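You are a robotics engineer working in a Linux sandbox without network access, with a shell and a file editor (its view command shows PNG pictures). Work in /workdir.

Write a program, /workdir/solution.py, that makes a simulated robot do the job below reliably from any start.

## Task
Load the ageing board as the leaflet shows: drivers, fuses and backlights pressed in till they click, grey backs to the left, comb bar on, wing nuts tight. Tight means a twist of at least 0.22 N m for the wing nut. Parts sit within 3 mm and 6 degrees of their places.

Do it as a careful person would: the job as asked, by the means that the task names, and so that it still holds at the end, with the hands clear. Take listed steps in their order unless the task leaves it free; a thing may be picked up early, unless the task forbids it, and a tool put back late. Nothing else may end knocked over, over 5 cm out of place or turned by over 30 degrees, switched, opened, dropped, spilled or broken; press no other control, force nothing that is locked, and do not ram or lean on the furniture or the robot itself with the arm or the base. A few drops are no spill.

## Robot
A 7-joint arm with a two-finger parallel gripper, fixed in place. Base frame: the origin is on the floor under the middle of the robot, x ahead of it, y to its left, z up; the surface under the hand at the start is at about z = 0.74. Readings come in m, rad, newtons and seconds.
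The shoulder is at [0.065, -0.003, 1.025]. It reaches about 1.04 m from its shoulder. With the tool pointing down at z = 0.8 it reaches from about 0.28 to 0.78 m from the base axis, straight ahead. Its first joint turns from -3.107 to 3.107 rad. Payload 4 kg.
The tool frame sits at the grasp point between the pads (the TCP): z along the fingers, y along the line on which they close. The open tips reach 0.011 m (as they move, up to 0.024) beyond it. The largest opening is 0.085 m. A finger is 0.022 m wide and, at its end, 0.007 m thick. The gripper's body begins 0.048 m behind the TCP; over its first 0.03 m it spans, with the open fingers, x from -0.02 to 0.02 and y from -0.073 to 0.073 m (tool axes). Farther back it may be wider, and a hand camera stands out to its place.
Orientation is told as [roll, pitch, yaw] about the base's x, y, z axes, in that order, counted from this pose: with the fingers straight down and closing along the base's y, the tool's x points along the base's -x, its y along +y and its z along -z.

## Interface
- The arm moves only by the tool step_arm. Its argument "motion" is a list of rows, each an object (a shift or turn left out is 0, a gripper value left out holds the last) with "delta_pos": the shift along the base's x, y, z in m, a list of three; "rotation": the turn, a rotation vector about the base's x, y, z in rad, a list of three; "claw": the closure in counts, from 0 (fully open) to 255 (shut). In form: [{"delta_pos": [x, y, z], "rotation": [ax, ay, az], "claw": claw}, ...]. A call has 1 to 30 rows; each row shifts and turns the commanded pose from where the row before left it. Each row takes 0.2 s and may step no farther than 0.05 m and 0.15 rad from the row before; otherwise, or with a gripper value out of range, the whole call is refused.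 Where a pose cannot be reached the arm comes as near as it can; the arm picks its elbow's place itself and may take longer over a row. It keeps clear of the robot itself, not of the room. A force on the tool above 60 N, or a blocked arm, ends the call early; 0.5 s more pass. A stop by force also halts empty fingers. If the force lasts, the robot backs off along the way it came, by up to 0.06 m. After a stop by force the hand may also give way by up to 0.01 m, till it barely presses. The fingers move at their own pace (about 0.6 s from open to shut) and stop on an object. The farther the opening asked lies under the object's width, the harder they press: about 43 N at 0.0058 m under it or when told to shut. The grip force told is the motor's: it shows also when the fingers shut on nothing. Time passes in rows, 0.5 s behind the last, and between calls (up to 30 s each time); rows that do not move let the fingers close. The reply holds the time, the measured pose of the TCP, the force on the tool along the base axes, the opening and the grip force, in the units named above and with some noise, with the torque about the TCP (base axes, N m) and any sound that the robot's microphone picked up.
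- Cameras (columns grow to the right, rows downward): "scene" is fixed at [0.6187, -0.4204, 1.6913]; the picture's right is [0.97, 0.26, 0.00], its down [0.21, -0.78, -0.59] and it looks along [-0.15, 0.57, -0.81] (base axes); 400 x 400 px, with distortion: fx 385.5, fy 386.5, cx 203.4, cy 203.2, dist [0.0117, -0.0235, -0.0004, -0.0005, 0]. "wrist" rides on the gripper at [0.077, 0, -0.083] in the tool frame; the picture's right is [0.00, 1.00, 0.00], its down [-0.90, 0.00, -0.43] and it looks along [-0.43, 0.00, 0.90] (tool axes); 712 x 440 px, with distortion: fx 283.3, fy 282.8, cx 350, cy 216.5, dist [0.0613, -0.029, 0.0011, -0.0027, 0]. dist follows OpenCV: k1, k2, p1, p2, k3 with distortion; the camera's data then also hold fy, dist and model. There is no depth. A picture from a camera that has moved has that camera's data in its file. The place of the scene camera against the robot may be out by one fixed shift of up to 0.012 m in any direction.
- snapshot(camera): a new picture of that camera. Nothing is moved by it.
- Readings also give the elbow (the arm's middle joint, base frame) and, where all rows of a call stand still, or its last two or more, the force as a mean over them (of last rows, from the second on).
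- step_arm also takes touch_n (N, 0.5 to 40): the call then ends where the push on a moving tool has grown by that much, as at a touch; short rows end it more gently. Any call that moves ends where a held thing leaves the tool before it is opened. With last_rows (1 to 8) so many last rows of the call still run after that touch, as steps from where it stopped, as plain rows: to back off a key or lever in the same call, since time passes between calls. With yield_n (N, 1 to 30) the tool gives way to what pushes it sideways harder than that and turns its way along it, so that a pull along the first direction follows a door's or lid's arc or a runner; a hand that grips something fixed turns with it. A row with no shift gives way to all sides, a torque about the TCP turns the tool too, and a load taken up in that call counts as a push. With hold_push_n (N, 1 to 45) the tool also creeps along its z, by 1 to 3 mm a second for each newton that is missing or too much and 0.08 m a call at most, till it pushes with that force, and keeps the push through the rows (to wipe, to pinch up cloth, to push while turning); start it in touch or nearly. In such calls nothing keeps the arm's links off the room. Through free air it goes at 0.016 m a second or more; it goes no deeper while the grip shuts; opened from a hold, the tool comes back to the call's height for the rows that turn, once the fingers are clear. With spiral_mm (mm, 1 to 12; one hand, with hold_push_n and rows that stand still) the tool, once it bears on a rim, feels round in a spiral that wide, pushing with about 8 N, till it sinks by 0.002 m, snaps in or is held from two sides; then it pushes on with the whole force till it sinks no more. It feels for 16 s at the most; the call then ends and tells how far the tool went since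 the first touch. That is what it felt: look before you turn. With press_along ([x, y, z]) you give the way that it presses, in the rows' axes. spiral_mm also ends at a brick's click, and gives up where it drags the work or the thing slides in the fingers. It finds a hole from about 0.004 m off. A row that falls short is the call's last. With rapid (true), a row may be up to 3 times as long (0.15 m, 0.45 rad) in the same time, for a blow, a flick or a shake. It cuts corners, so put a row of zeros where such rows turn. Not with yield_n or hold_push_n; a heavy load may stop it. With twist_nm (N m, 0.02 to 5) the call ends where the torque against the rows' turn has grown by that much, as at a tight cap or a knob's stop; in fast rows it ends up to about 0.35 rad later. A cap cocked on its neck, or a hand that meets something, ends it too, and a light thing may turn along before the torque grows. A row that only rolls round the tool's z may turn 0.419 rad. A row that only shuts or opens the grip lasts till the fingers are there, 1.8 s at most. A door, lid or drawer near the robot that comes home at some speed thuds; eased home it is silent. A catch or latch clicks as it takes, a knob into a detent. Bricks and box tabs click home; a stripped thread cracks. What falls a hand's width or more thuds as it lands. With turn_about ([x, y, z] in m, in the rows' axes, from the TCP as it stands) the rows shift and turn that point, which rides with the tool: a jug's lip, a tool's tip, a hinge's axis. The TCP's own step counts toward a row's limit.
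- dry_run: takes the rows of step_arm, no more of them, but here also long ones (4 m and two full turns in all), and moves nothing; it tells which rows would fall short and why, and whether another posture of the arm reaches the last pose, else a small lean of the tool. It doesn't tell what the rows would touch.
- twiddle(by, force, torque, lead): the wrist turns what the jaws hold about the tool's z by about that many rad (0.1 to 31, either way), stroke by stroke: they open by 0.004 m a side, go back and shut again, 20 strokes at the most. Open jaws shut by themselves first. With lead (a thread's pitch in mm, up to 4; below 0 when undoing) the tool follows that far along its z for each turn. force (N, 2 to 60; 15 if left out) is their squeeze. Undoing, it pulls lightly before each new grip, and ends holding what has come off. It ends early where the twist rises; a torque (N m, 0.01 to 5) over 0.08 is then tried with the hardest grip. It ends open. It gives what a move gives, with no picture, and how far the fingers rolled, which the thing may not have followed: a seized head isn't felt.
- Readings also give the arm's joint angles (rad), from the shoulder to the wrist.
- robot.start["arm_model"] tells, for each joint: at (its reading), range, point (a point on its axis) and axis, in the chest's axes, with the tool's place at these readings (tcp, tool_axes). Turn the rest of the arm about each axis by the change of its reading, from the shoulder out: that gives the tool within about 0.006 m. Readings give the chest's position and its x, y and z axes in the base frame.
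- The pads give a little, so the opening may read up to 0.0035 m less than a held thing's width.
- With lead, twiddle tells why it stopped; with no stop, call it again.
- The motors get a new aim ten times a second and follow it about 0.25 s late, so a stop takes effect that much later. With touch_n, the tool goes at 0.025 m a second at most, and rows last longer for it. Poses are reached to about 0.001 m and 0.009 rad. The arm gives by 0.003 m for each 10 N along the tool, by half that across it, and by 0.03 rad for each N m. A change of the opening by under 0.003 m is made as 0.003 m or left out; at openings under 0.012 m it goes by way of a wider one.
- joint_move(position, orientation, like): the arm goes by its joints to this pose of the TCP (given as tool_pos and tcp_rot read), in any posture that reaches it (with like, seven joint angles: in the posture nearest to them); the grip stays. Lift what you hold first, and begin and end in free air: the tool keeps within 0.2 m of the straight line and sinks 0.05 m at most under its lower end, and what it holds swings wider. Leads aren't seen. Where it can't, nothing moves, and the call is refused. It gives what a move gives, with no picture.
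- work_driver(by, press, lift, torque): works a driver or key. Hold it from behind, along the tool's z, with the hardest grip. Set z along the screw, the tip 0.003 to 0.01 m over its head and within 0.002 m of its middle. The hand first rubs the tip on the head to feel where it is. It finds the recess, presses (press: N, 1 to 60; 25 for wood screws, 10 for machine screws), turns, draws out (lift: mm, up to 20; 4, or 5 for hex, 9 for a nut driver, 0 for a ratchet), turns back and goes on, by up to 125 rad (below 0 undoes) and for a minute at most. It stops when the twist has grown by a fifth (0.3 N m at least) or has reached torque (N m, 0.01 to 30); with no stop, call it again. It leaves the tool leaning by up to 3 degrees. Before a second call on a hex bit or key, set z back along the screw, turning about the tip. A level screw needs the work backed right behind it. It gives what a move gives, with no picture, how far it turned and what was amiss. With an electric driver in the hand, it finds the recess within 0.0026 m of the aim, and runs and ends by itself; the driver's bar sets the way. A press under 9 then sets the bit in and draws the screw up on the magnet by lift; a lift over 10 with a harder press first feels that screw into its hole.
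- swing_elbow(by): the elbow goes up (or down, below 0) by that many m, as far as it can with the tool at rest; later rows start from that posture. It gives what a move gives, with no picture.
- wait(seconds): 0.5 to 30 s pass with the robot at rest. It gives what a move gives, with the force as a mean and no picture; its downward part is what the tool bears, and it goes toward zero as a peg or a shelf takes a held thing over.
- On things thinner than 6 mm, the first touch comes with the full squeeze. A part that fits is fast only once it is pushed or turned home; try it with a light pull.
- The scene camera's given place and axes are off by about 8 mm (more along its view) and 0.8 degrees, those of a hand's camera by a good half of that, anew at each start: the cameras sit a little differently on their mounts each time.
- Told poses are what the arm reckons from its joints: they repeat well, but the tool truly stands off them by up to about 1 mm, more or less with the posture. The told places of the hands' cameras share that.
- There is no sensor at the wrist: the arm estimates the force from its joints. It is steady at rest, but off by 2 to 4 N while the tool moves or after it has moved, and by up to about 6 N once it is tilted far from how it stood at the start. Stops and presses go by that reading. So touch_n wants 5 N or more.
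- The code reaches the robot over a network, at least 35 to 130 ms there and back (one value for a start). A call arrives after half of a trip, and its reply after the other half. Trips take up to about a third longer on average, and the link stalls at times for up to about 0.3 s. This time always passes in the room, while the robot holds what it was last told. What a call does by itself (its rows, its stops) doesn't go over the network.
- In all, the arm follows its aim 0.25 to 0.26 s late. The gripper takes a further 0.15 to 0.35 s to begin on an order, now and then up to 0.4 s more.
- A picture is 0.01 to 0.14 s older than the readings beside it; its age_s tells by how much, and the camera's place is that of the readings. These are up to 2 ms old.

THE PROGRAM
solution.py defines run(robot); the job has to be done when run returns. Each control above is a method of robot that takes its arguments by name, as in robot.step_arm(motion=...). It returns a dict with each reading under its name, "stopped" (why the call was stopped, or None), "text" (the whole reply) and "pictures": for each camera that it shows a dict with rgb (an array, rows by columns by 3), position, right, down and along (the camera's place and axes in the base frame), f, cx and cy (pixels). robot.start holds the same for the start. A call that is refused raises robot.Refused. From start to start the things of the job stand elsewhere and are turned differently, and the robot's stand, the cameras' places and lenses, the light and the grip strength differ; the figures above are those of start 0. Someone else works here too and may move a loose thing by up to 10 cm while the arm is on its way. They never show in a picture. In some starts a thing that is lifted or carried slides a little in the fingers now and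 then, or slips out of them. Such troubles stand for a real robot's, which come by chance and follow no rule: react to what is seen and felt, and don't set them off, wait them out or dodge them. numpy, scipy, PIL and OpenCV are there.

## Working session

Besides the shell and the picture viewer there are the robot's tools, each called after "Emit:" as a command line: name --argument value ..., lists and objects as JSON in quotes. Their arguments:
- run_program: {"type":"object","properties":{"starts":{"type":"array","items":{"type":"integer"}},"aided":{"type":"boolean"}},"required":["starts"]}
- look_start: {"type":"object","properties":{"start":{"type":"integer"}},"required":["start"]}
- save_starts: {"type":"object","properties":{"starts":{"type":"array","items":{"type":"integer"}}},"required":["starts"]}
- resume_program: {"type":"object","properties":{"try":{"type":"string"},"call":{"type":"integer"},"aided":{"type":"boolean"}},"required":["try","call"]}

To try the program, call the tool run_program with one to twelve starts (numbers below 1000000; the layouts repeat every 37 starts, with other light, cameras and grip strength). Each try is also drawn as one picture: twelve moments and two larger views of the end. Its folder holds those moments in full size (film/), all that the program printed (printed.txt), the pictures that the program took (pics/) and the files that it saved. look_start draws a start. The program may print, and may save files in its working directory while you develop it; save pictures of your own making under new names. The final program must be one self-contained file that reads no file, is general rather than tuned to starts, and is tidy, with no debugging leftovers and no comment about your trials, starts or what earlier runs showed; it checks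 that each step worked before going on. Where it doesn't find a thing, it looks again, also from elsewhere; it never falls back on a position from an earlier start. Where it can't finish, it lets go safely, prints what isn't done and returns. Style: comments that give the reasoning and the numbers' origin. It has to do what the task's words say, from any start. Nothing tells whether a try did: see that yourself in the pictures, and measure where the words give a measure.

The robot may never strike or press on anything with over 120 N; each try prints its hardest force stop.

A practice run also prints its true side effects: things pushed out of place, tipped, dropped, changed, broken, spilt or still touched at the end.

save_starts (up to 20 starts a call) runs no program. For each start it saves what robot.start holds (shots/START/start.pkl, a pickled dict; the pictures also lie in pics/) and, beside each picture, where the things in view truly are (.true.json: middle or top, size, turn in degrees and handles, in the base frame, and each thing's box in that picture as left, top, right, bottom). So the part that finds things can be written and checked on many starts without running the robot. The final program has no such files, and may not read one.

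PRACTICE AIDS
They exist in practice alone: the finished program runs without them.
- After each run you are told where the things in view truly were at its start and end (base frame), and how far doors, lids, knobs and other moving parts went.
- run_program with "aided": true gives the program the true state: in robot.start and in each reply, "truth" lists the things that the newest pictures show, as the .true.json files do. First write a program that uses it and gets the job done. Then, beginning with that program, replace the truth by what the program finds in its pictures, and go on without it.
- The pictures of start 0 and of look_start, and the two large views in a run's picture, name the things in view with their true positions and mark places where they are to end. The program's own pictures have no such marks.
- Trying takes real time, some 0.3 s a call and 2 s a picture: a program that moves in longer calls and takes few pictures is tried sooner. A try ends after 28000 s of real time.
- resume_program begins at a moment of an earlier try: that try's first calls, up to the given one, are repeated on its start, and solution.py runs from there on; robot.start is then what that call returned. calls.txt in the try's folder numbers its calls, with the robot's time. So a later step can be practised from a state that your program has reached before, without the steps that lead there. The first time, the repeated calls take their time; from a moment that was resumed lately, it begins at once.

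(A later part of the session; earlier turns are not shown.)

```bash
cd /workdir; cat src/70_eyes.py
```

```text
# ---------------------------------------------------------------- looking

class Eyes:
    """Takes pictures with the hand camera, and finds and measures things in them."""

    # Sight lines in the tool frame that pass the open fingers: one for a single picture, and three
    # that are 35 to 45 degrees apart for measuring in depth.
    AHEAD = [unit([-0.2, 0, 1])]
    TRIPLE = [unit([-0.1, 0.45, 1]), unit([-0.6, 0, 1]), unit([-0.1, -0.45, 1])]
    # Points to look at (board frame) that cover the table as far as the arm reaches.
    SURVEY = [(-0.3, -0.12), (-0.5, 0), (-0.25, 0.1), (0, 0.1), (0, -0.12), (0.22, -0.12), (0.22, 0.12),
              (0.42, 0.12), (0.42, -0.12)]

    def __init__(self, mover):
        self.mover, self.arm, self.bench = mover, mover.arm, mover.bench
        self.mount, self.gain = Pose(), np.ones(3)

    def shoot(self):
        """A picture, balanced by the table top: exposure and colour cast change between pictures."""
        picture = self.arm.robot.snapshot(camera="wrist")["pictures"]["wrist"]
        colours = np.asarray(picture["rgb"], float)[::3, ::3, :3].reshape(-1, 3)
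        r, g, b = (colours * self.gain).T
        teal = (g > 1.5 * r) & (b > 0.72 * g) & (b < 1.1 * g) & (g > 25)
        if teal.mean() > 0.04:
            self.gain = TABLE_COLOUR / np.median(colours[teal], axis=0)
        return View(picture, hand_boxes(self.arm.width)[IN_VIEW].at(self.arm.pose), self.gain, self.mount)

    def viewpoints(self, point, lines, heights, sides=(0, 40, -40, 80, -80, 120, -120),
                   leans=(15, 25, 35, 45, 5, -10), part=None):
        """Poses, all turned alike, from which the camera sees the point along each of the lines.
        Poses with something else in the way are taken only if there are no others."""
        obstacles, hand = self.bench.obstacles(margin=0).grown(12 * MM), hand_boxes(FULL_OPEN)
        screens = self.bench.known(part).grown(6 * MM) if self.bench.leaflet else Boxes.around()
        screens = screens[screens.p[:, 2] + screens.extent()[:, 2] > point[2] + 0.04].planes()
        for hidden, height, side, lean in itertools.product((0, 1, 3), heights, sides, leans):
            R = hand_axes(heading(bearing(point) + side * DEG), lean * DEG)
            eyes = [point + sight * height / sight[2] for sight in lines @ R.T]
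            poses = [pose_with(R, CAMERA, eye) for eye in eyes]
            if (sum(blocked(eye, point[None], screens)[0] for eye in eyes) <= hidden
                    and all(self.mover.possible(pose, hand, obstacles) for pose in poses)):
                return poses
        return []

    def look(self, point, lines, heights, **options):
        views = []
        for pose in self.viewpoints(point, lines, heights, **options):
            with contextlib.suppress(Trouble):      # the other pictures may do
                self.mover.go(pose, FULL_OPEN)
                views.append(self.shoot())
        return views

    def scan(self, height, shift=(0, 0)):
        """Pictures from all over the table."""
        return [view for x, y in self.SURVEY for view in
                self.look(self.bench.board([x + shift[0], y + shift[1], -0.02]), self.AHEAD, [height, 0.42])]

    def map_table(self, views):
        self.bench.map_specks(views, flat_pose(self.bench.board.p, bearing(self.bench.board.x)), 0.7, 0.4)

    def feel_board(self):
        """Pictures can hardly tell a lower board from a camera that sits lower on the hand, so the
        board's height is taken from a light touch on a bare part of it."""
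        bench = self.bench
        rise = self.mover.touch(bench.board @ flat_pose(mm(0, -15, 0)), 6 * MM)
        self.mover.rise()
        if abs(rise) < 5 * MM:
            bench.board = bench.board.raised(rise)
        return abs(rise) < 5 * MM

    def spot_board(self):
        """Looks from high up till a picture shows the board, and returns that. The arm goes there by its
        joints, which also takes it out of an awkward posture."""
        arm, bench = self.arm, self.bench
        arm.climb(bench.table + 0.4)
        for x, y in ((0.55, 0.1), (0.6, 0.2), (0.35, 0.45), (0.5, -0.3)):
            for pose in self.viewpoints(np.array([x, y, bench.table]), self.AHEAD, [0.55, 0.5]):
                with contextlib.suppress(Trouble):
                    arm.joint_move(pose, arm.kinematics.angles(pose.p, pose.R))
            if bench.find_board([view := self.shoot()]):
                return view
        raise Trouble("the board was not found")

    def survey(self):
        """Finds the fixtures, calibrates the camera on the board, and maps the loose things."""
        bench = self.bench
        views = [self.spot_board()] + self.scan(0.42)
        if not bench.find_surroundings(views):
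            bench.leaflet = None
            views += self.scan(0.48, (-0.1, 0.05))
            if not bench.find_surroundings(views):
                raise Trouble("the parts' holders were not found")
        bench.take_stock(views)
        # The camera's seat shows only between views in which the hand is turned very differently.
        for side, leans in ((-90, (45, 35, 25)), (-90, (-10, 0)), (0, (20,)), (90, (-10, 0)), (90, (45, 35, 25))):
            sides = [(bearing(bench.board.y) - bearing(bench.board.p)) / DEG + side]
            views += self.look(bench.board.p, self.AHEAD, [0.22, 0.26, 0.3], sides=sides, leans=leans)
        self.mount = bench.calibrate(views, 5)
        bench.take_stock(views)
        if self.feel_board():
            self.mount = bench.calibrate(views, 0.02)
        bench.find_rim(views)
        bench.fit_surroundings(views, (8, 5, 3, 2))
        bench.take_stock(views)
        self.map_table(views)

    # Loose parts.

    def match(self, views, images, part, guesses, heap=()):
        """Fits the part's model from each guess, and narrows the guesses down. Returns the best pose
        and its score: the share of its outline that lies on edges, less what the evidence in
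        `images` speaks against it, and less a little for specks of the heap that it leaves unexplained."""
        kind, screens = part.kind, self.bench.known(part)
        screens = screens.near(guesses[0].p, 0.2)

        def judged(guess, shift, swing, reaches, wary=False):
            pose, score = fit_pose(views, kind.model, guess, shift, swing, reaches, kind.middle,
                                   screens=screens, spacing=max(3, 60 * kind.radius), wary=wary)
            score -= 0.2 * np.mean([not view.sees(view.pixels(pose([kind.middle])))[0] for view in views])
            # The true pose has a support of 0 (a nut, with its hole) to 1; edges of other things give -0.3 or less.
            score -= np.interp(self.bench.support(views, images, part, pose), (-0.5, -0.1, 0.5), (0.5, 0.1, 0))
            if len(heap):
                score -= 0.5 * (1 - kind.boxes.at(pose).grown(5 * MM).holds(heap + 7 * MM * UP).mean())
            return score, pose

        for keep, *freedom in ((10, (5, 5, 2), (4, 4, 8), (9, 5)), (3, (2, 2, 2), (6, 6, 5), (5, 4, 3)),
                               (1, (1, 1, 1), (3, 3, 3), (3, 2))):
            fits = sorted((judged(guess, *freedom) for guess in guesses), key=lambda f: -f[0])[:keep]
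            if kind is BAR and keep > 3:
                fits = [judged(centred_bar(views, pose, screens), *freedom) for _, pose in fits]
            guesses = [pose for _, pose in fits]
        score, pose = fits[0]
        if kind is TUBE and pose.tilt > 20 * DEG:       # it is round, so its x may as well be level
            pose = pose.turned(turn_onto(pose.x, level(np.cross(UP, pose.z))), pose.p)
        if kind is BAR:
            pose = grooved_bar(views, pose, screens)
        if kind.clicks:
            # Only the blade tells which way round the part is. Where that is hidden, a part that has
            # not gone far enough to tumble is as it was before.
            near = 0.1 if kind is CARD else 0.01
            stayed = part.likely and span(pose(kind.middle) - part.likely(kind.middle)) < near
            _, pose = max((judged(pose @ flip, (0.3, 0.3, 0.3), (0.5, 0.5, 0.5), (3, 2), True) for flip in kind.flips),
                          key=lambda f: f[0] + (0.01 * (f[1].R * part.likely.R).sum() if stayed else 0))
        # That a part lies flat tells its height and tilt better than the pictures do.
        if flat := self.bench.laid_flat(kind, pose):
            flat_score, flat = judged(flat, (1.5, 1.5, 0.05), (0.05, 0.05, 2), (4, 3, 2))
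            if flat_score > score - 0.1:
                return max(score, flat_score), flat
        return score, pose

    def sightings(self, views, part, point):
        """What the views may show at the point, as (score, pose, part); the quickest tests come first."""
        bench, size = self.bench, part.kind.radius + 0.1
        images = functools.cache(lambda some: [bench.evidence(view, some) for view in views])
        bench.map_specks(views, flat_pose(point), size, size)
        if part.likely and span(part.likely(part.kind.middle) - point) < 0.01:
            yaws = range(0, 180, 15) if part.kind is NUT else [0]       # a nut may have turned on its stud
            yield *self.match(views, images(part), part, [part.likely @ Pose(R=turn(UP * a * DEG)) for a in yaws]), part
        # Any of the missing parts, lying flat on a heap of specks of its colour.
        for other in {(p.kind, p.colour): p for p in [*bench.parts, part] if p.pose is None}.values():
            for heap in [h for h in bench.heaps(other) if span(h.mean(0) - point) < other.kind.radius + 0.01][:1]:
                long_way = bearing(np.linalg.eigh(np.cov(heap[:, :2].T))[1][:, 1])
                guesses = other.kind.lying(bench.under(heap.mean(0)), long_way)
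                yield *self.match(views, images(other), other, guesses, heap), other
        # The part itself, further off or propped up on something.
        for spots in bench.glimpses(views, images(part), part, point)[:3]:
            guesses = bench.tumbled(views, images(part), part.kind, spots)[:100]
            flat = part.kind.lying(bench.under(guesses[0](part.kind.middle)), bearing(guesses[0].z))
            yield *self.match(views, images(part), part, flat + guesses), part

    def credible(self, views, part, pose):
        """Whether a sighting is not that of a like part whose place is known, nor of a driver of another colour."""
        middle = pose(part.kind.middle)
        if any(p.pose and p.kind is part.kind and np.linalg.norm(p.middle - middle) < 3 * MM for p in self.bench.parts):
            return False
        return part.kind is not DRIVER or lamp_colour(colour_at(views, middle[None])) == part.colour

    def examine(self, part, point, side=0):
        """Looks closely at a point where the part may be, and enters whichever missing part is there.
        The right model mostly scores over 0.7 and a wrong one under 0.5; a doubtful case gets a
        second look from another side."""
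        heights, views = np.array([0.17, 0.21, 0.26, 0.32]) + max(0, part.kind.radius - 0.09), []
        for more, enough in ((0, 0.7), (70, 0.58)):
            sides = sorted(range(-120, 121, 40), key=lambda s: abs(wrap((s - side - more) * DEG)))
            views += self.look(point, self.TRIPLE, heights, sides=sides, part=part)
            best = (0, None, None)
            for score, pose, other in self.sightings(views, part, point) if views else ():
                if self.credible(views, other, pose):
                    best = max(best, (score, other, pose), key=lambda sighting: sighting[0])
                if best[0] > 0.8:
                    break
            score, other, pose = best
            if score > enough:
                return self.bench.enter(other, pose, views)
            if score < 0.35:
                break
            point = pose(other.kind.middle)

    def leads(self, part, tried):
        """Points at which the part may be, the best first: where it is likely to be, then the heaps of
        specks of its colour. A heap counts for less if it is far from there, if it has been looked at
        before, or if it is on the board, where most are glare."""
        likely, worths = part.likely(part.kind.middle) if part.likely else None, {}
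        for heap in self.bench.heaps(part):
            point = heap.mean(0) + 7 * MM * UP
            worths[np.log(min(len(heap), 2000 * part.kind.radius)) - 2 * (point[2] > self.bench.table + 0.02)
                   - (0 if likely is None else 10 * span(point - likely))
                   - 2 * sum(span(point - other) < 0.03 for other in tried)] = point
        return [likely] * bool(part.likely) + [worths[worth] for worth in sorted(worths, reverse=True)]

    def find(self, part):
        """Follows the leads to a part; then it maps the whole table again, from nearer and from other
        places, and follows them from other sides."""
        tried = []
        for height, shift, side in ((None, None, 0), (0.36, (0.03, 0.03), -70), (0.28, (-0.06, -0.03), 70),
                                    (0.28, (0.1, 0.08), -30)):
            if part.pose is None and height:
                self.map_table(self.scan(height, shift))
            first = len(tried)
            while part.pose is None and len(tried) < first + 4:
                points = [p for p in self.leads(part, tried) if all(span(p - t) > 0.015 for t in tried[first:])]
                if not points:
                    break
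                tried.append(points[0])
                self.examine(part, points[0], side)
        return part.pose is not None

    # Measuring from one picture.

    def refit(self, view, part):
        """The part's pose and the share of its outline that the view bears out. One picture tells
        little about depth and tilt, so these are held to what is known; only in its holder may a
        part lean either way on its foot."""
        kind, pose, screens = part.kind, part.pose, self.bench.known(part)
        pivot, axes, swing, guesses = kind.middle, np.eye(3), (0.3, 0.3, 0.7), [pose]
        if kind is BAR:
            guesses.append(centred_bar([view], pose, screens))
        elif kind.play and not part.measured:
            pivot, axes, swing = np.zeros(3), pose.R, (kind.play / 2, 0.1, 1)
            guesses += [pose @ Pose(R=turn(EX * lean * kind.play * DEG)) for lean in (-1, 1)]
        return max((fit_pose([view], kind.model, guess, (1.5, 1.5, 0.4), swing, (8, 5, 3, 2), pivot, axes,
                             screens=screens) for guess in guesses), key=lambda f: f[1])

    def confirm(self, part):
        """Whether a part that has just been let go is seen in its pose: from here, or on a closer look."""
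        pose, part.measured = part.pose, True
        if self.refit(self.shoot(), part)[1] > 0.4:
            return True
        part.doubt(pose)
        return self.find(part) and np.linalg.norm(part.middle - pose(part.kind.middle)) < 3 * MM

    def board_near(self, view, slot, load):
        """The board's pose as it looks from here. This takes out the arm's own error, which is up
        to 1 mm and changes with its posture."""
        bench = self.bench
        pose, share = fit_pose([view], BOARD.model, bench.board, (1, 1, 0.5), (0.05, 0.05, 0.15), (5, 3, 2),
                               slot.pose.p * [1, 1, 0], screens=load + bench.placed(), spacing=5)
        return pose if share > 0.4 else bench.board

    @staticmethod
    def edge_on(view, pose, pads, pressed):
        """Corrects the pose of a backlight that is held by its faces. It shows only as a strip, and only
        the strip's lower end tells whether it has moved. Of a clear move, up to 6 mm are put down to
        a slide, unless it has been pressed; the rest to a turn between the pads."""
        corner = pose(mm(19 * np.sign(pose.x @ (view.pose.p - pads)), 0, 8))
        outwards = unit(np.cross(pose.y, corner - view.pose.p))
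        outwards *= -np.sign(outwards @ pose.z)
        steps = np.arange(-12, 15, 0.2) * MM
        colours = view.sample(view.pixels(corner + steps[:, None] * outwards)[None], view.rgb)[0]
        drops = (colours[:-8] - colours[8:]) @ unit(colours[0])
        drops *= np.cumsum(np.cumsum(drops > 30) > 0) < 12      # the first real edge, and not one behind it
        if drops.max() < 30:
            return pose
        beyond = steps[drops.argmax() + 4]
        slid = min(beyond / -outwards[2], 6 * MM) * (beyond > MM and not pressed)
        angle = (beyond + slid * outwards[2]) / (np.cross(pose.y, corner - pads) @ outwards)
        return pose.raised(-slid).turned(pose.y * angle, pads)

    def in_hand(self, view, kind, held, first, pressed=False):
        """The held part's pose in the tool frame. It can have slid down between the pads at any time
        since it was taken with the tool at `first`. Only a press can also have pushed it up, or turned
        it between them. The greater the change, the better it has to fit the picture."""
        if kind is BAR:     # its ends are out of view, and its sides alone tell nothing new
            return held
        tool = self.arm.pose
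        pads = tool([0, 0, tip_reach(self.arm.width) - 5 * MM])
        sight = unit(pads - view.pose.p)

        def fitted(slid=0, up=UP, turned=0):
            # Beside the dark pads an edge can seem 1 px off, which in depth would make 5 mm. So the fit
            # hardly moves the part along the line of sight, and near misses count as hits.
            guess = (tool @ held).shifted(-slid * MM * up).turned(tool.y * turned * DEG, pads)
            axes = np.column_stack([np.cross(tool.y, sight), tool.y, sight])
            pose, share = fit_pose([view], kind.model, guess, (0.8, 0.3, 0.3), (0.4, 2 if turned else 0.8, 0.3),
                                   (4, 3, 3), guess.inv()(pads), axes, tolerance=1.8)
            share -= (0.04 + 0.1 * (up @ sight) ** 16 + 0.01 * abs(slid)) * (slid != 0)
            return share - (0.15 + 0.005 * abs(turned)) * (turned != 0), pose

        if kind is CARD and abs(held.y[1]) > 0.9 and max(held.z[2], tool.z[2]) < -0.96:
            return tool.inv() @ self.edge_on(view, fitted()[1], pads, pressed)
        ups = [rising(tool), tool.R @ first.R.T @ rising(first)]
        ups = [*ups, unit(sum(ups))] if ups[0] @ ups[1] < 0.9 else ups[:1]
        slides = [(0, UP)] + list(itertools.product((3, 6, 9), ups)) + [(-3, ups[0]), (-6, ups[0])] * pressed
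        fits = [fitted(*slide, turned) for slide in slides for turned in ((0, -7, 7, -14, 14) if pressed else (0,))]
        pose = max([(0.3, tool @ held)] + fits, key=lambda f: f[0])[1]
        if kind is CARD and abs(held.y[1]) < 0.5:       # face on, its tab tells which way round it is
            shares = [fit_pose([view], kind.model, pose @ flip, (0.1,) * 3, (0.1,) * 3, (2,), wary=True)[1]
                      for flip in kind.flips]
            if max(shares) > max(shares[0] + 0.06, 0.7):
                pose = pose @ kind.flips[np.argmax(shares)]
        return tool.inv() @ pose
```

```bash
cd /workdir; cat src/10_geom.py src/30_arm.py
```

```text
"""Loads the ageing board in the leaflet's order: three drivers, three fuses and nine backlights are
pressed in till they click, two spacer tubes and the comb bar go over the studs, and two wing nuts
are screwed down tight.

Everything is found with the hand camera, by fitting models of known size to the edges in its
pictures (View, Model, Bench, Eyes). Each part is looked at again just before it is taken, once more
in the hand, and after it is let go. Planner chooses the grasps, Mover the ways, and Job checks each
step by touch, sound and sight; after a trouble it frees the hand, finds the part again and starts
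afresh. Lengths are in m and angles in rad, unless they are marked as mm or degrees.
"""

import bisect
import contextlib
import functools
import itertools
from collections import namedtuple

import cv2
import numpy as np
from scipy.ndimage import maximum_filter1d
from scipy.spatial import ConvexHull
from scipy.spatial.transform import Rotation

MM = 1e-3
DEG = np.pi / 180
EX, EY, UP = np.eye(3)


class Trouble(Exception):
    """A step did not come out as it should."""


TROUBLES = (Trouble, IndexError, ValueError, cv2.error)     # an odd picture can also upset the arithmetic


# ---------------------------------------------------------------- geometry

def turn(vector):
    """The rotation matrix of a rotation vector."""
    return cv2.Rodrigues(np.asarray(vector, float))[0]


def turn_between(a, b):
    """The rotation vector (base axes) that takes orientation a to orientation b."""
    return Rotation.from_matrix(b @ a.T).as_rotvec()


def turn_onto(a, b):
    """The smallest rotation vector that takes direction a to direction b."""
    across = np.cross(a, b)
    return unit(across) * np.arctan2(np.linalg.norm(across), a @ b)


def unit(v):
    return np.asarray(v, float) / (np.linalg.norm(v) + 1e-12)


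def level(v):
    """The horizontal unit vector under v."""
    return unit([v[0], v[1], 0.0])


def heading(angle):
    return np.array([np.cos(angle), np.sin(angle), 0.0])


def bearing(v):
    return float(np.arctan2(v[1], v[0]))


def span(v):
    """The horizontal length of v, or of each row of v."""
    return np.linalg.norm(np.asarray(v)[..., :2], axis=-1)


def wrap(angle):
    return (angle + np.pi) % (2 * np.pi) - np.pi


def mm(*lengths):
    return np.array(lengths, float) * MM


class Pose:
    """A rigid frame: origin p and axes R (columns). pose(x) maps points out of the frame."""

    def __init__(self, p=(0, 0, 0), R=np.eye(3)):
        self.p, self.R = np.array(p, float), np.array(R, float)
        self.x, self.y, self.z = self.R.T

    def __call__(self, points):
        return np.asarray(points, float) @ self.R.T + self.p

    def __matmul__(self, other):
        return Pose(self(other.p), self.R @ other.R)

    def inv(self):
        return Pose(-self.R.T @ self.p, self.R.T)

    def shifted(self, d):
        return Pose(self.p + d, self.R)

    def raised(self, height):
        return self.shifted(UP * height)

    def nudged(self, x):
        """Shifted by x[:3] and turned by x[3:6] about its origin, both in the outer axes."""
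        return Pose(self.p + x[:3], turn(x[3:6]) @ self.R)

    def turned(self, vector, about):
        R = turn(vector)
        return Pose(about + R @ (self.p - about), R @ self.R)

    @property
    def tilt(self):
        return np.arccos(np.clip(self.z[2], -1, 1))


def flat_pose(p, yaw=0.0):
    return Pose(p, turn(UP * yaw))


def pose_with(R, local, point):
    """The pose with axes R whose own point `local` lies at `point`."""
    return Pose(point - R @ local, R)


def box(xs, ys, zs):
    """The corners of a box whose limits are given in mm."""
    return mm(*itertools.product(xs, ys, zs))


def centred(x, y, half_x, half_y, zs):
    return box((x - half_x, x + half_x), (y - half_y, y + half_y), zs)


def rod(x, y, zs, radius):
    """The corners of an upright 24-sided prism that stands for a cylinder (mm)."""
    return mm(*[(x + radius * np.cos(a), y + radius * np.sin(a), z) for z in zs for a in np.arange(24) * np.pi / 12])


class Boxes:
    """Oriented boxes, as arrays of their middles, axes and half sizes."""

    def __init__(self, p, R, half):
        self.p, self.R, self.half = p, R, half

    @staticmethod
    def around(*solids):
        """One box along the frame's axes round each list of corners."""
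        low, high = (np.array([f(s, axis=0) for s in solids]).reshape(-1, 3) for f in (np.min, np.max))
        return Boxes((low + high) / 2, np.tile(np.eye(3), (len(solids), 1, 1)), (high - low) / 2)

    @staticmethod
    def join(sets):
        sets = [Boxes.around(), *sets]
        return Boxes(*(np.concatenate([getattr(s, name) for s in sets]) for name in ("p", "R", "half")))

    def __add__(self, other):
        return Boxes.join([self, other])

    def __getitem__(self, index):
        return Boxes(self.p[index], self.R[index], self.half[index])

    def at(self, pose):
        return Boxes(pose(self.p), pose.R @ self.R, self.half)

    def grown(self, margin):
        return Boxes(self.p, self.R, np.maximum(self.half + margin, 0))

    def extent(self):
        """Half sizes along the outer axes."""
        return np.einsum("nij,nj->ni", np.abs(self.R), self.half)

    def corners(self):
        signs = np.array(list(itertools.product((-1, 1), repeat=3)))
        return self.p[:, None] + np.einsum("nij,nkj->nki", self.R, signs * self.half[:, None])

    def planes(self):
        """For each box six rows (normal, offset); inside, normal . point + offset < 0 for all."""
        normals = np.concatenate([self.R, -self.R], axis=2).transpose(0, 2, 1)
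        offsets = -np.einsum("nki,ni->nk", normals, self.p) - np.tile(self.half, 2)
        return list(np.concatenate([normals, offsets[..., None]], axis=2))

    def distance(self, points):
        """From each point to the nearest box; 0 inside one."""
        local = np.einsum("nij,mni->mnj", self.R, points[:, None] - self.p)
        return np.linalg.norm(np.maximum(np.abs(local) - self.half, 0), axis=2).min(1, initial=np.inf)

    def holds(self, points):
        return self.distance(points) == 0

    def near(self, point, radius):
        return self[(np.abs(self.p - point) < self.extent() + radius).all(1)]

    def meets(self, other):
        """Whether any two boxes of the two sets overlap (separating axis test)."""
        i, j = np.nonzero((np.abs(self.p[:, None] - other.p) < self.extent()[:, None] + other.extent()).all(2))
        A, B = self.R[i].transpose(0, 2, 1), other.R[j].transpose(0, 2, 1)
        axes = np.concatenate([A, B, np.cross(A[:, :, None], B[:, None]).reshape(-1, 9, 3)], axis=1)
        apart = np.abs(axes @ (self.p[i] - other.p[j])[..., None])
        room = np.abs(axes @ self.R[i]) @ self.half[i, :, None] + np.abs(axes @ other.R[j]) @ other.half[j, :, None]
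        return bool((apart <= room + 1e-9).all(1).any())


# ---------------------------------------------------------------- the arm

TOOL_DOWN = np.diag([-1.0, 1.0, -1.0])      # the tool's axes at roll = pitch = yaw = 0
DOWN = [0.0, 0.0, -1.0]
FULL_OPEN = 0.0853
WRIST = 0.31                                # from the TCP back to where the wrist bends (arm_model)
CAMERA = np.array([0.077, 0.0, -0.083])     # the hand camera's place in the tool frame


def tip_reach(width):
    """How far the finger tips stand beyond the TCP. The fingers swing on 57.5 mm links, which
    gives the stated 11 mm when open and 24 mm when shut."""
    return np.sqrt(0.0575 ** 2 - (width / 2 - 0.0056) ** 2) - 0.033


@functools.lru_cache(maxsize=256)
def hand_boxes(width):
    """The hand in the tool frame, as measured by lowering it onto a stud: for each finger the pad, two
    steps of its backing and its link; then the knuckles, the gripper's body, the round wrist (two boxes
    crosswise), the hand camera and the arm's own camera housing."""
    y, tip, body = width / 2 / MM, tip_reach(width) / MM, 63 + 10 * (width / FULL_OPEN) ** 2
    fingers = [box((-x, x), (s * (y + inner), s * (y + outer)), (tip - back, tip - front)) for s in (-1, 1)
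               for x, inner, outer, front, back in ((11, 0, 7.5, 0, 39), (11, 3, 11.5, 6, 13), (13.5, 3, 15.5, 13, 39),
                                                    (16, 1, 33, 39, 59))]
    return Boxes.around(*fingers, centred(0, 0, 16, min(y + 42, body), (-50, tip - 59)),
                        centred(0, 0, 20, body, (-78, -48)),
                        centred(0, 0, 50, 36, (-360, -76)), centred(0, 0, 36, 50, (-360, -76)),
                        box((40, 105), (-28, 28), (-112, -57)), box((40, 86), (-45, 45), (-190, -135)))


# Of the hand's boxes: the fingers, all behind them, what the hand camera sees, and what may be lowest.
FINGERS, BEHIND, IN_VIEW, LOWEST = slice(8), slice(8, None), slice(10), [0, 4, 10, 12]


def hand_axes(side, lean=0.0):
    """Tool axes with the camera on the level side `side`; lean > 0 swings the fingers that way."""
    x = level(side)
    y = np.cross(-UP, x)
    return turn(y * lean) @ np.column_stack([x, y, -UP])


def tips_at(R, point):
    """The tool's pose with axes R that has the shut finger tips (22 by 15 mm) standing on the point.
    If they lean, they stand on a corner."""
    return pose_with(R, UP * tip_reach(0), point + UP * (np.abs(R[2, :2]) @ mm(11, 7.5)))


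def rising(tool):
    """The steepest way up that slides along the pads' faces."""
    return unit(UP - tool.y[2] * tool.y)


def backed(tool, distance):
    return tool.shifted(distance * rising(tool))


def stance(pose):
    """The yaw and lean of hand_axes that come nearest to the pose, and the turn left over."""
    side = level(np.cross(pose.y, -UP))
    lean = np.arctan2(pose.z @ side, -pose.z[2])
    return bearing(side), lean, hand_axes(side, lean).T @ pose.R


def sweep(a, b, bulge, step=0.03, swing=0.12):
    """Poses on the way from a to b. The wrist goes round the base on an arc, which bulges outwards by
    so much. The hand yaws the way round that keeps its camera from passing the robot's side, where
    the last joint ends."""
    ends = []
    for pose in (a, b):
        yaw, lean, rest = stance(pose)
        wrist = pose.p - WRIST * pose.z
        ends.append([span(wrist), bearing(wrist), pose.p[2], wrap(yaw - bearing(wrist)), lean,
                     *Rotation.from_matrix(rest).as_rotvec()])

    def poses(count):
        for k, (radius, out, z, yaw, lean, *rest) in enumerate(np.linspace(*ends, count + 1)):
            R, radius = hand_axes(heading(out + yaw), lean) @ turn(rest), radius + bulge * np.sin(np.pi * k / count)
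            yield Pose([*(radius * heading(out) + WRIST * R[:, 2])[:2], z], R)

    trial = list(poses(10))
    pace = max(max(np.linalg.norm(q.p - p.p) / step, np.linalg.norm(turn_between(p.R, q.R)) / swing)
               for p, q in zip(trial, trial[1:]))
    return list(poses(int(10 * pace) + 1))


class Kinematics:
    """The arm's joint angles with the elbow at its highest, where the third joint is at 0."""

    def __init__(self, start):
        chest = Pose(start["chest position"], np.array(start["chest axes"]).T)
        first, shoulder, _, elbow, _, wrist, _ = chest(start["arm_model"]["point"])
        self.shoulder = np.append(first[:2], shoulder[2])
        self.upper, self.lower = np.linalg.norm(elbow - shoulder), np.linalg.norm(wrist - elbow)

    def angles(self, p, R):
        """The seven angles for a tool pose, or for arrays of poses; NaN where the arm is too short."""
        x, y, z = np.moveaxis(p - WRIST * R[..., 2] - self.shoulder, -1, 0)
        bend = (x * x + y * y + z * z - self.upper ** 2 - self.lower ** 2) / (2 * self.upper * self.lower)
        q1, q4 = np.arctan2(y, x), np.arccos(np.where(np.abs(bend) < 1, bend, np.nan))
        q2 = np.arctan2(np.hypot(x, y), z) - np.arctan2(self.lower * np.sin(q4), self.upper + self.lower * np.cos(q4))
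        # The last three joints are the Euler angles of the tool in a frame whose z is the forearm.
        forearm = Rotation.from_euler("ZY", np.nan_to_num(np.stack([q1, q2 + q4], -1))).as_matrix()
        M = forearm.swapaxes(-1, -2) @ R
        return np.stack([q1, q2, 0 * q1, q4, -np.arctan2(M[..., 1, 2], M[..., 0, 2]),
                         np.arccos(np.clip(M[..., 2, 2], -1, 1)), np.arctan2(M[..., 2, 1], M[..., 2, 0])], -1)

    def strain(self, p, R):
        """Grows as the joints near their ends, and is infinite at them. A nearly straight elbow cannot
        follow small corrections, and a nearly straight wrist may flip over."""
        q = self.angles(p, R)[..., 3:]
        outside = np.abs(q - [1.475, 0, 1.1, 0]) - [0.775, 1.6, 0.6, 2.4]       # of the ranges that are easy
        strain = 0.05 * (q[..., 1] ** 2 + q[..., 3] ** 2) + np.maximum(outside, 0) @ [2, 2, 3, 2]
        return np.where((outside < [0.2, 0.5, 0.25, 0.5]).all(-1), strain, np.inf)

    def forearm(self, tool):
        """A box round the arm from the elbow to the wrist."""
        q = self.angles(tool.p, tool.R)
        frame = Pose(tool.p - WRIST * tool.z, turn(UP * q[0]) @ turn(EY * (q[1] + q[3])))
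        return Boxes.around(box((-50, 50), (-50, 50), (-self.lower / MM, 0))).at(frame)


class Arm:
    """Moves by poses instead of rows, and keeps the last readings, the sounds heard and the twists felt.

    The arm follows its commanded pose with a dead band of 1 mm and 0.009 rad. Rows are counted
    from that commanded pose, so it is tracked here as `aim`; counting from the measured pose
    would add the dead band twice.
    """

    STILL = {"delta_pos": [0.0, 0.0, 0.0]}
    GIVE, SWAY = 0.46 * MM, 0.15 * MM       # the arm yields upwards and outwards by this for each newton of a push

    def __init__(self, robot):
        self.robot, self.reply = robot, robot.start
        self.kinematics = Kinematics(robot.start)
        self.aim, self.sounds, self.twists = self.pose, "", []

    @property
    def pose(self):
        return Pose(self.reply["tool_pos"],
                    Rotation.from_euler("xyz", self.reply["tcp_rot"]).as_matrix() @ TOOL_DOWN)

    @property
    def width(self):
        return self.reply["width"]

    @property
    def force(self):
        return np.array(self.reply.get("mean force", self.reply["contact_force"]))

    @property
    def joints(self):
        return np.array(self.reply["joint angles"])

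    def call(self, name, **arguments):
        try:
            self.reply = getattr(self.robot, name)(**arguments)
        except self.robot.Refused as refusal:
            raise Trouble(f"{name} was refused: {refusal}") from None
        self.sounds += str(self.reply.get("heard", ""))
        self.twists.append(self.reply["wrist_torque"][2])
        return self.reply["stopped"]

    def rows(self, rows, **options):
        """Runs rows in as many calls as they need. Returns why it stopped early, or None."""
        for k in range(0, len(rows), 30):
            for row in rows[k:k + 30]:
                self.aim = self.aim.nudged(row.get("delta_pos", [0.0] * 3) + row.get("rotation", [0.0] * 3))
            stopped = self.call("step_arm", motion=rows[k:k + 30], **options)
            if "out of reach" in self.reply["text"]:
                self.aim = self.pose
                raise Trouble("the arm does not reach")
            if stopped:
                return stopped
        return None

    def path(self, poses, step=0.048, swing=0.148):
        """Rows from the commanded pose through the given poses in straight lines."""
        rows, last = [], self.aim
        for pose in poses:
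            shift, rotation = pose.p - last.p, turn_between(last.R, pose.R)
            n = int(max(np.linalg.norm(shift) / step, np.linalg.norm(rotation) / swing)) + 1
            rows += [{"delta_pos": (shift / n).tolist(), "rotation": (rotation / n).tolist()}] * n
            last = pose
        return rows

    def move(self, *poses, step=0.048, opening=None):
        """A move through free air."""
        rows = self.path(poses, step) + [self.STILL] * 3       # the arm takes a second to settle
        if opening is not None:
            rows[0] = dict(rows[0], claw=self.claw(opening))
        stopped = self.rows(rows)
        off = np.concatenate([self.pose.p - self.aim.p, turn_between(self.aim.R, self.pose.R)])
        if stopped:
            self.aim = self.pose
            raise Trouble(f"a move was stopped: {stopped}")
        # Beyond the dead band the commanded pose is not where it was thought to be.
        if np.linalg.norm(off[:3]) > 2.5 * MM or np.linalg.norm(off[3:]) > 0.025:
            self.aim = self.pose
        else:
            self.aim = self.aim.nudged(0.2 * off)

    def climb(self, z):
        """Goes straight up to the height z, or as far as the joints and the robot's own body let it."""
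        with contextlib.suppress(Trouble):
            self.move(self.aim.raised(max(0, z - self.aim.p[2])))

    def lower(self, z, touch, way=UP):
        """Goes down along the line `way` to the height z, or till it meets `touch` newtons. Returns by
        how much it stayed above z."""
        def level_with(height):
            return self.aim.shifted(way * (height - self.aim.p[2]) / way[2])

        if self.rows(self.path([level_with(z)], 4 * MM), touch_n=touch):
            self.aim = level_with(self.pose.p[2])
        return self.pose.p[2] - z

    def press(self, force, rows=(STILL,) * 5, **options):
        """Pushes straight down through the rows. Returns why it stopped early, or None.
        A spiral leaves the aim where the tool is."""
        stopped = self.rows(list(rows), hold_push_n=force, press_along=DOWN, **options)
        base = self.pose if options else self.aim
        self.aim = base.raised(self.pose.p[2] - self.GIVE * self.force[2] - base.p[2])
        return stopped

    @staticmethod
    def roll_rows(angle, pace):
        n = int(abs(angle) / pace) + 1
        return [{"rotation": [0.0, 0.0, angle / n]}] * n

    def roll(self, angle, pace=0.14, **options):
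        """Turns about the upright by `pace` rad a row. Returns why it stopped early, or None."""
        stopped = self.rows(self.roll_rows(angle, pace), **options)
        if stopped:
            self.aim = self.pose
        return stopped

    def push(self, force):
        """Brings the downward push to `force`. Unlike a press it does not follow a thing that gives way,
        and it makes up for the sway, which would jam a part in its socket."""
        shift = (self.force[2] - force) * (self.GIVE * UP + self.SWAY * level(self.aim.p))
        self.rows(self.path([self.aim.shifted(shift)], 4 * MM) + [self.STILL] * 3)

    def ease_off(self):
        """Takes the push away without pulling. Up to 4 N may be the reading's own error."""
        for _ in range(3):
            if self.force[2] > 4:
                self.push(2)

    def raise_elbow(self):
        """Rows let the elbow drift sideways, and in the end the wrist's joints run out of travel."""
        if abs(self.joints[2]) > 0.45 and self.joints[1] > 0.2:
            self.call("swing_elbow", by=0.3)

    @property
    def twisted(self):
        """Whether the wrist has flipped over, which turns its first and last joints by half a turn."""
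        return np.abs(self.joints - self.kinematics.angles(self.aim.p, self.aim.R))[4:].max() > 2

    def joint_move(self, pose, like):
        angles = Rotation.from_matrix(pose.R @ TOOL_DOWN).as_euler("xyz")
        self.call("joint_move", position=pose.p.tolist(), orientation=angles.tolist(), like=list(map(float, like)))
        self.aim = self.pose

    @staticmethod
    def claw(opening):
        return int(np.clip(round((FULL_OPEN - opening) * 3000), 0, 255))    # 3 counts to the mm

    def grip(self, opening):
        self.rows([{"claw": self.claw(opening)}, self.STILL])
```

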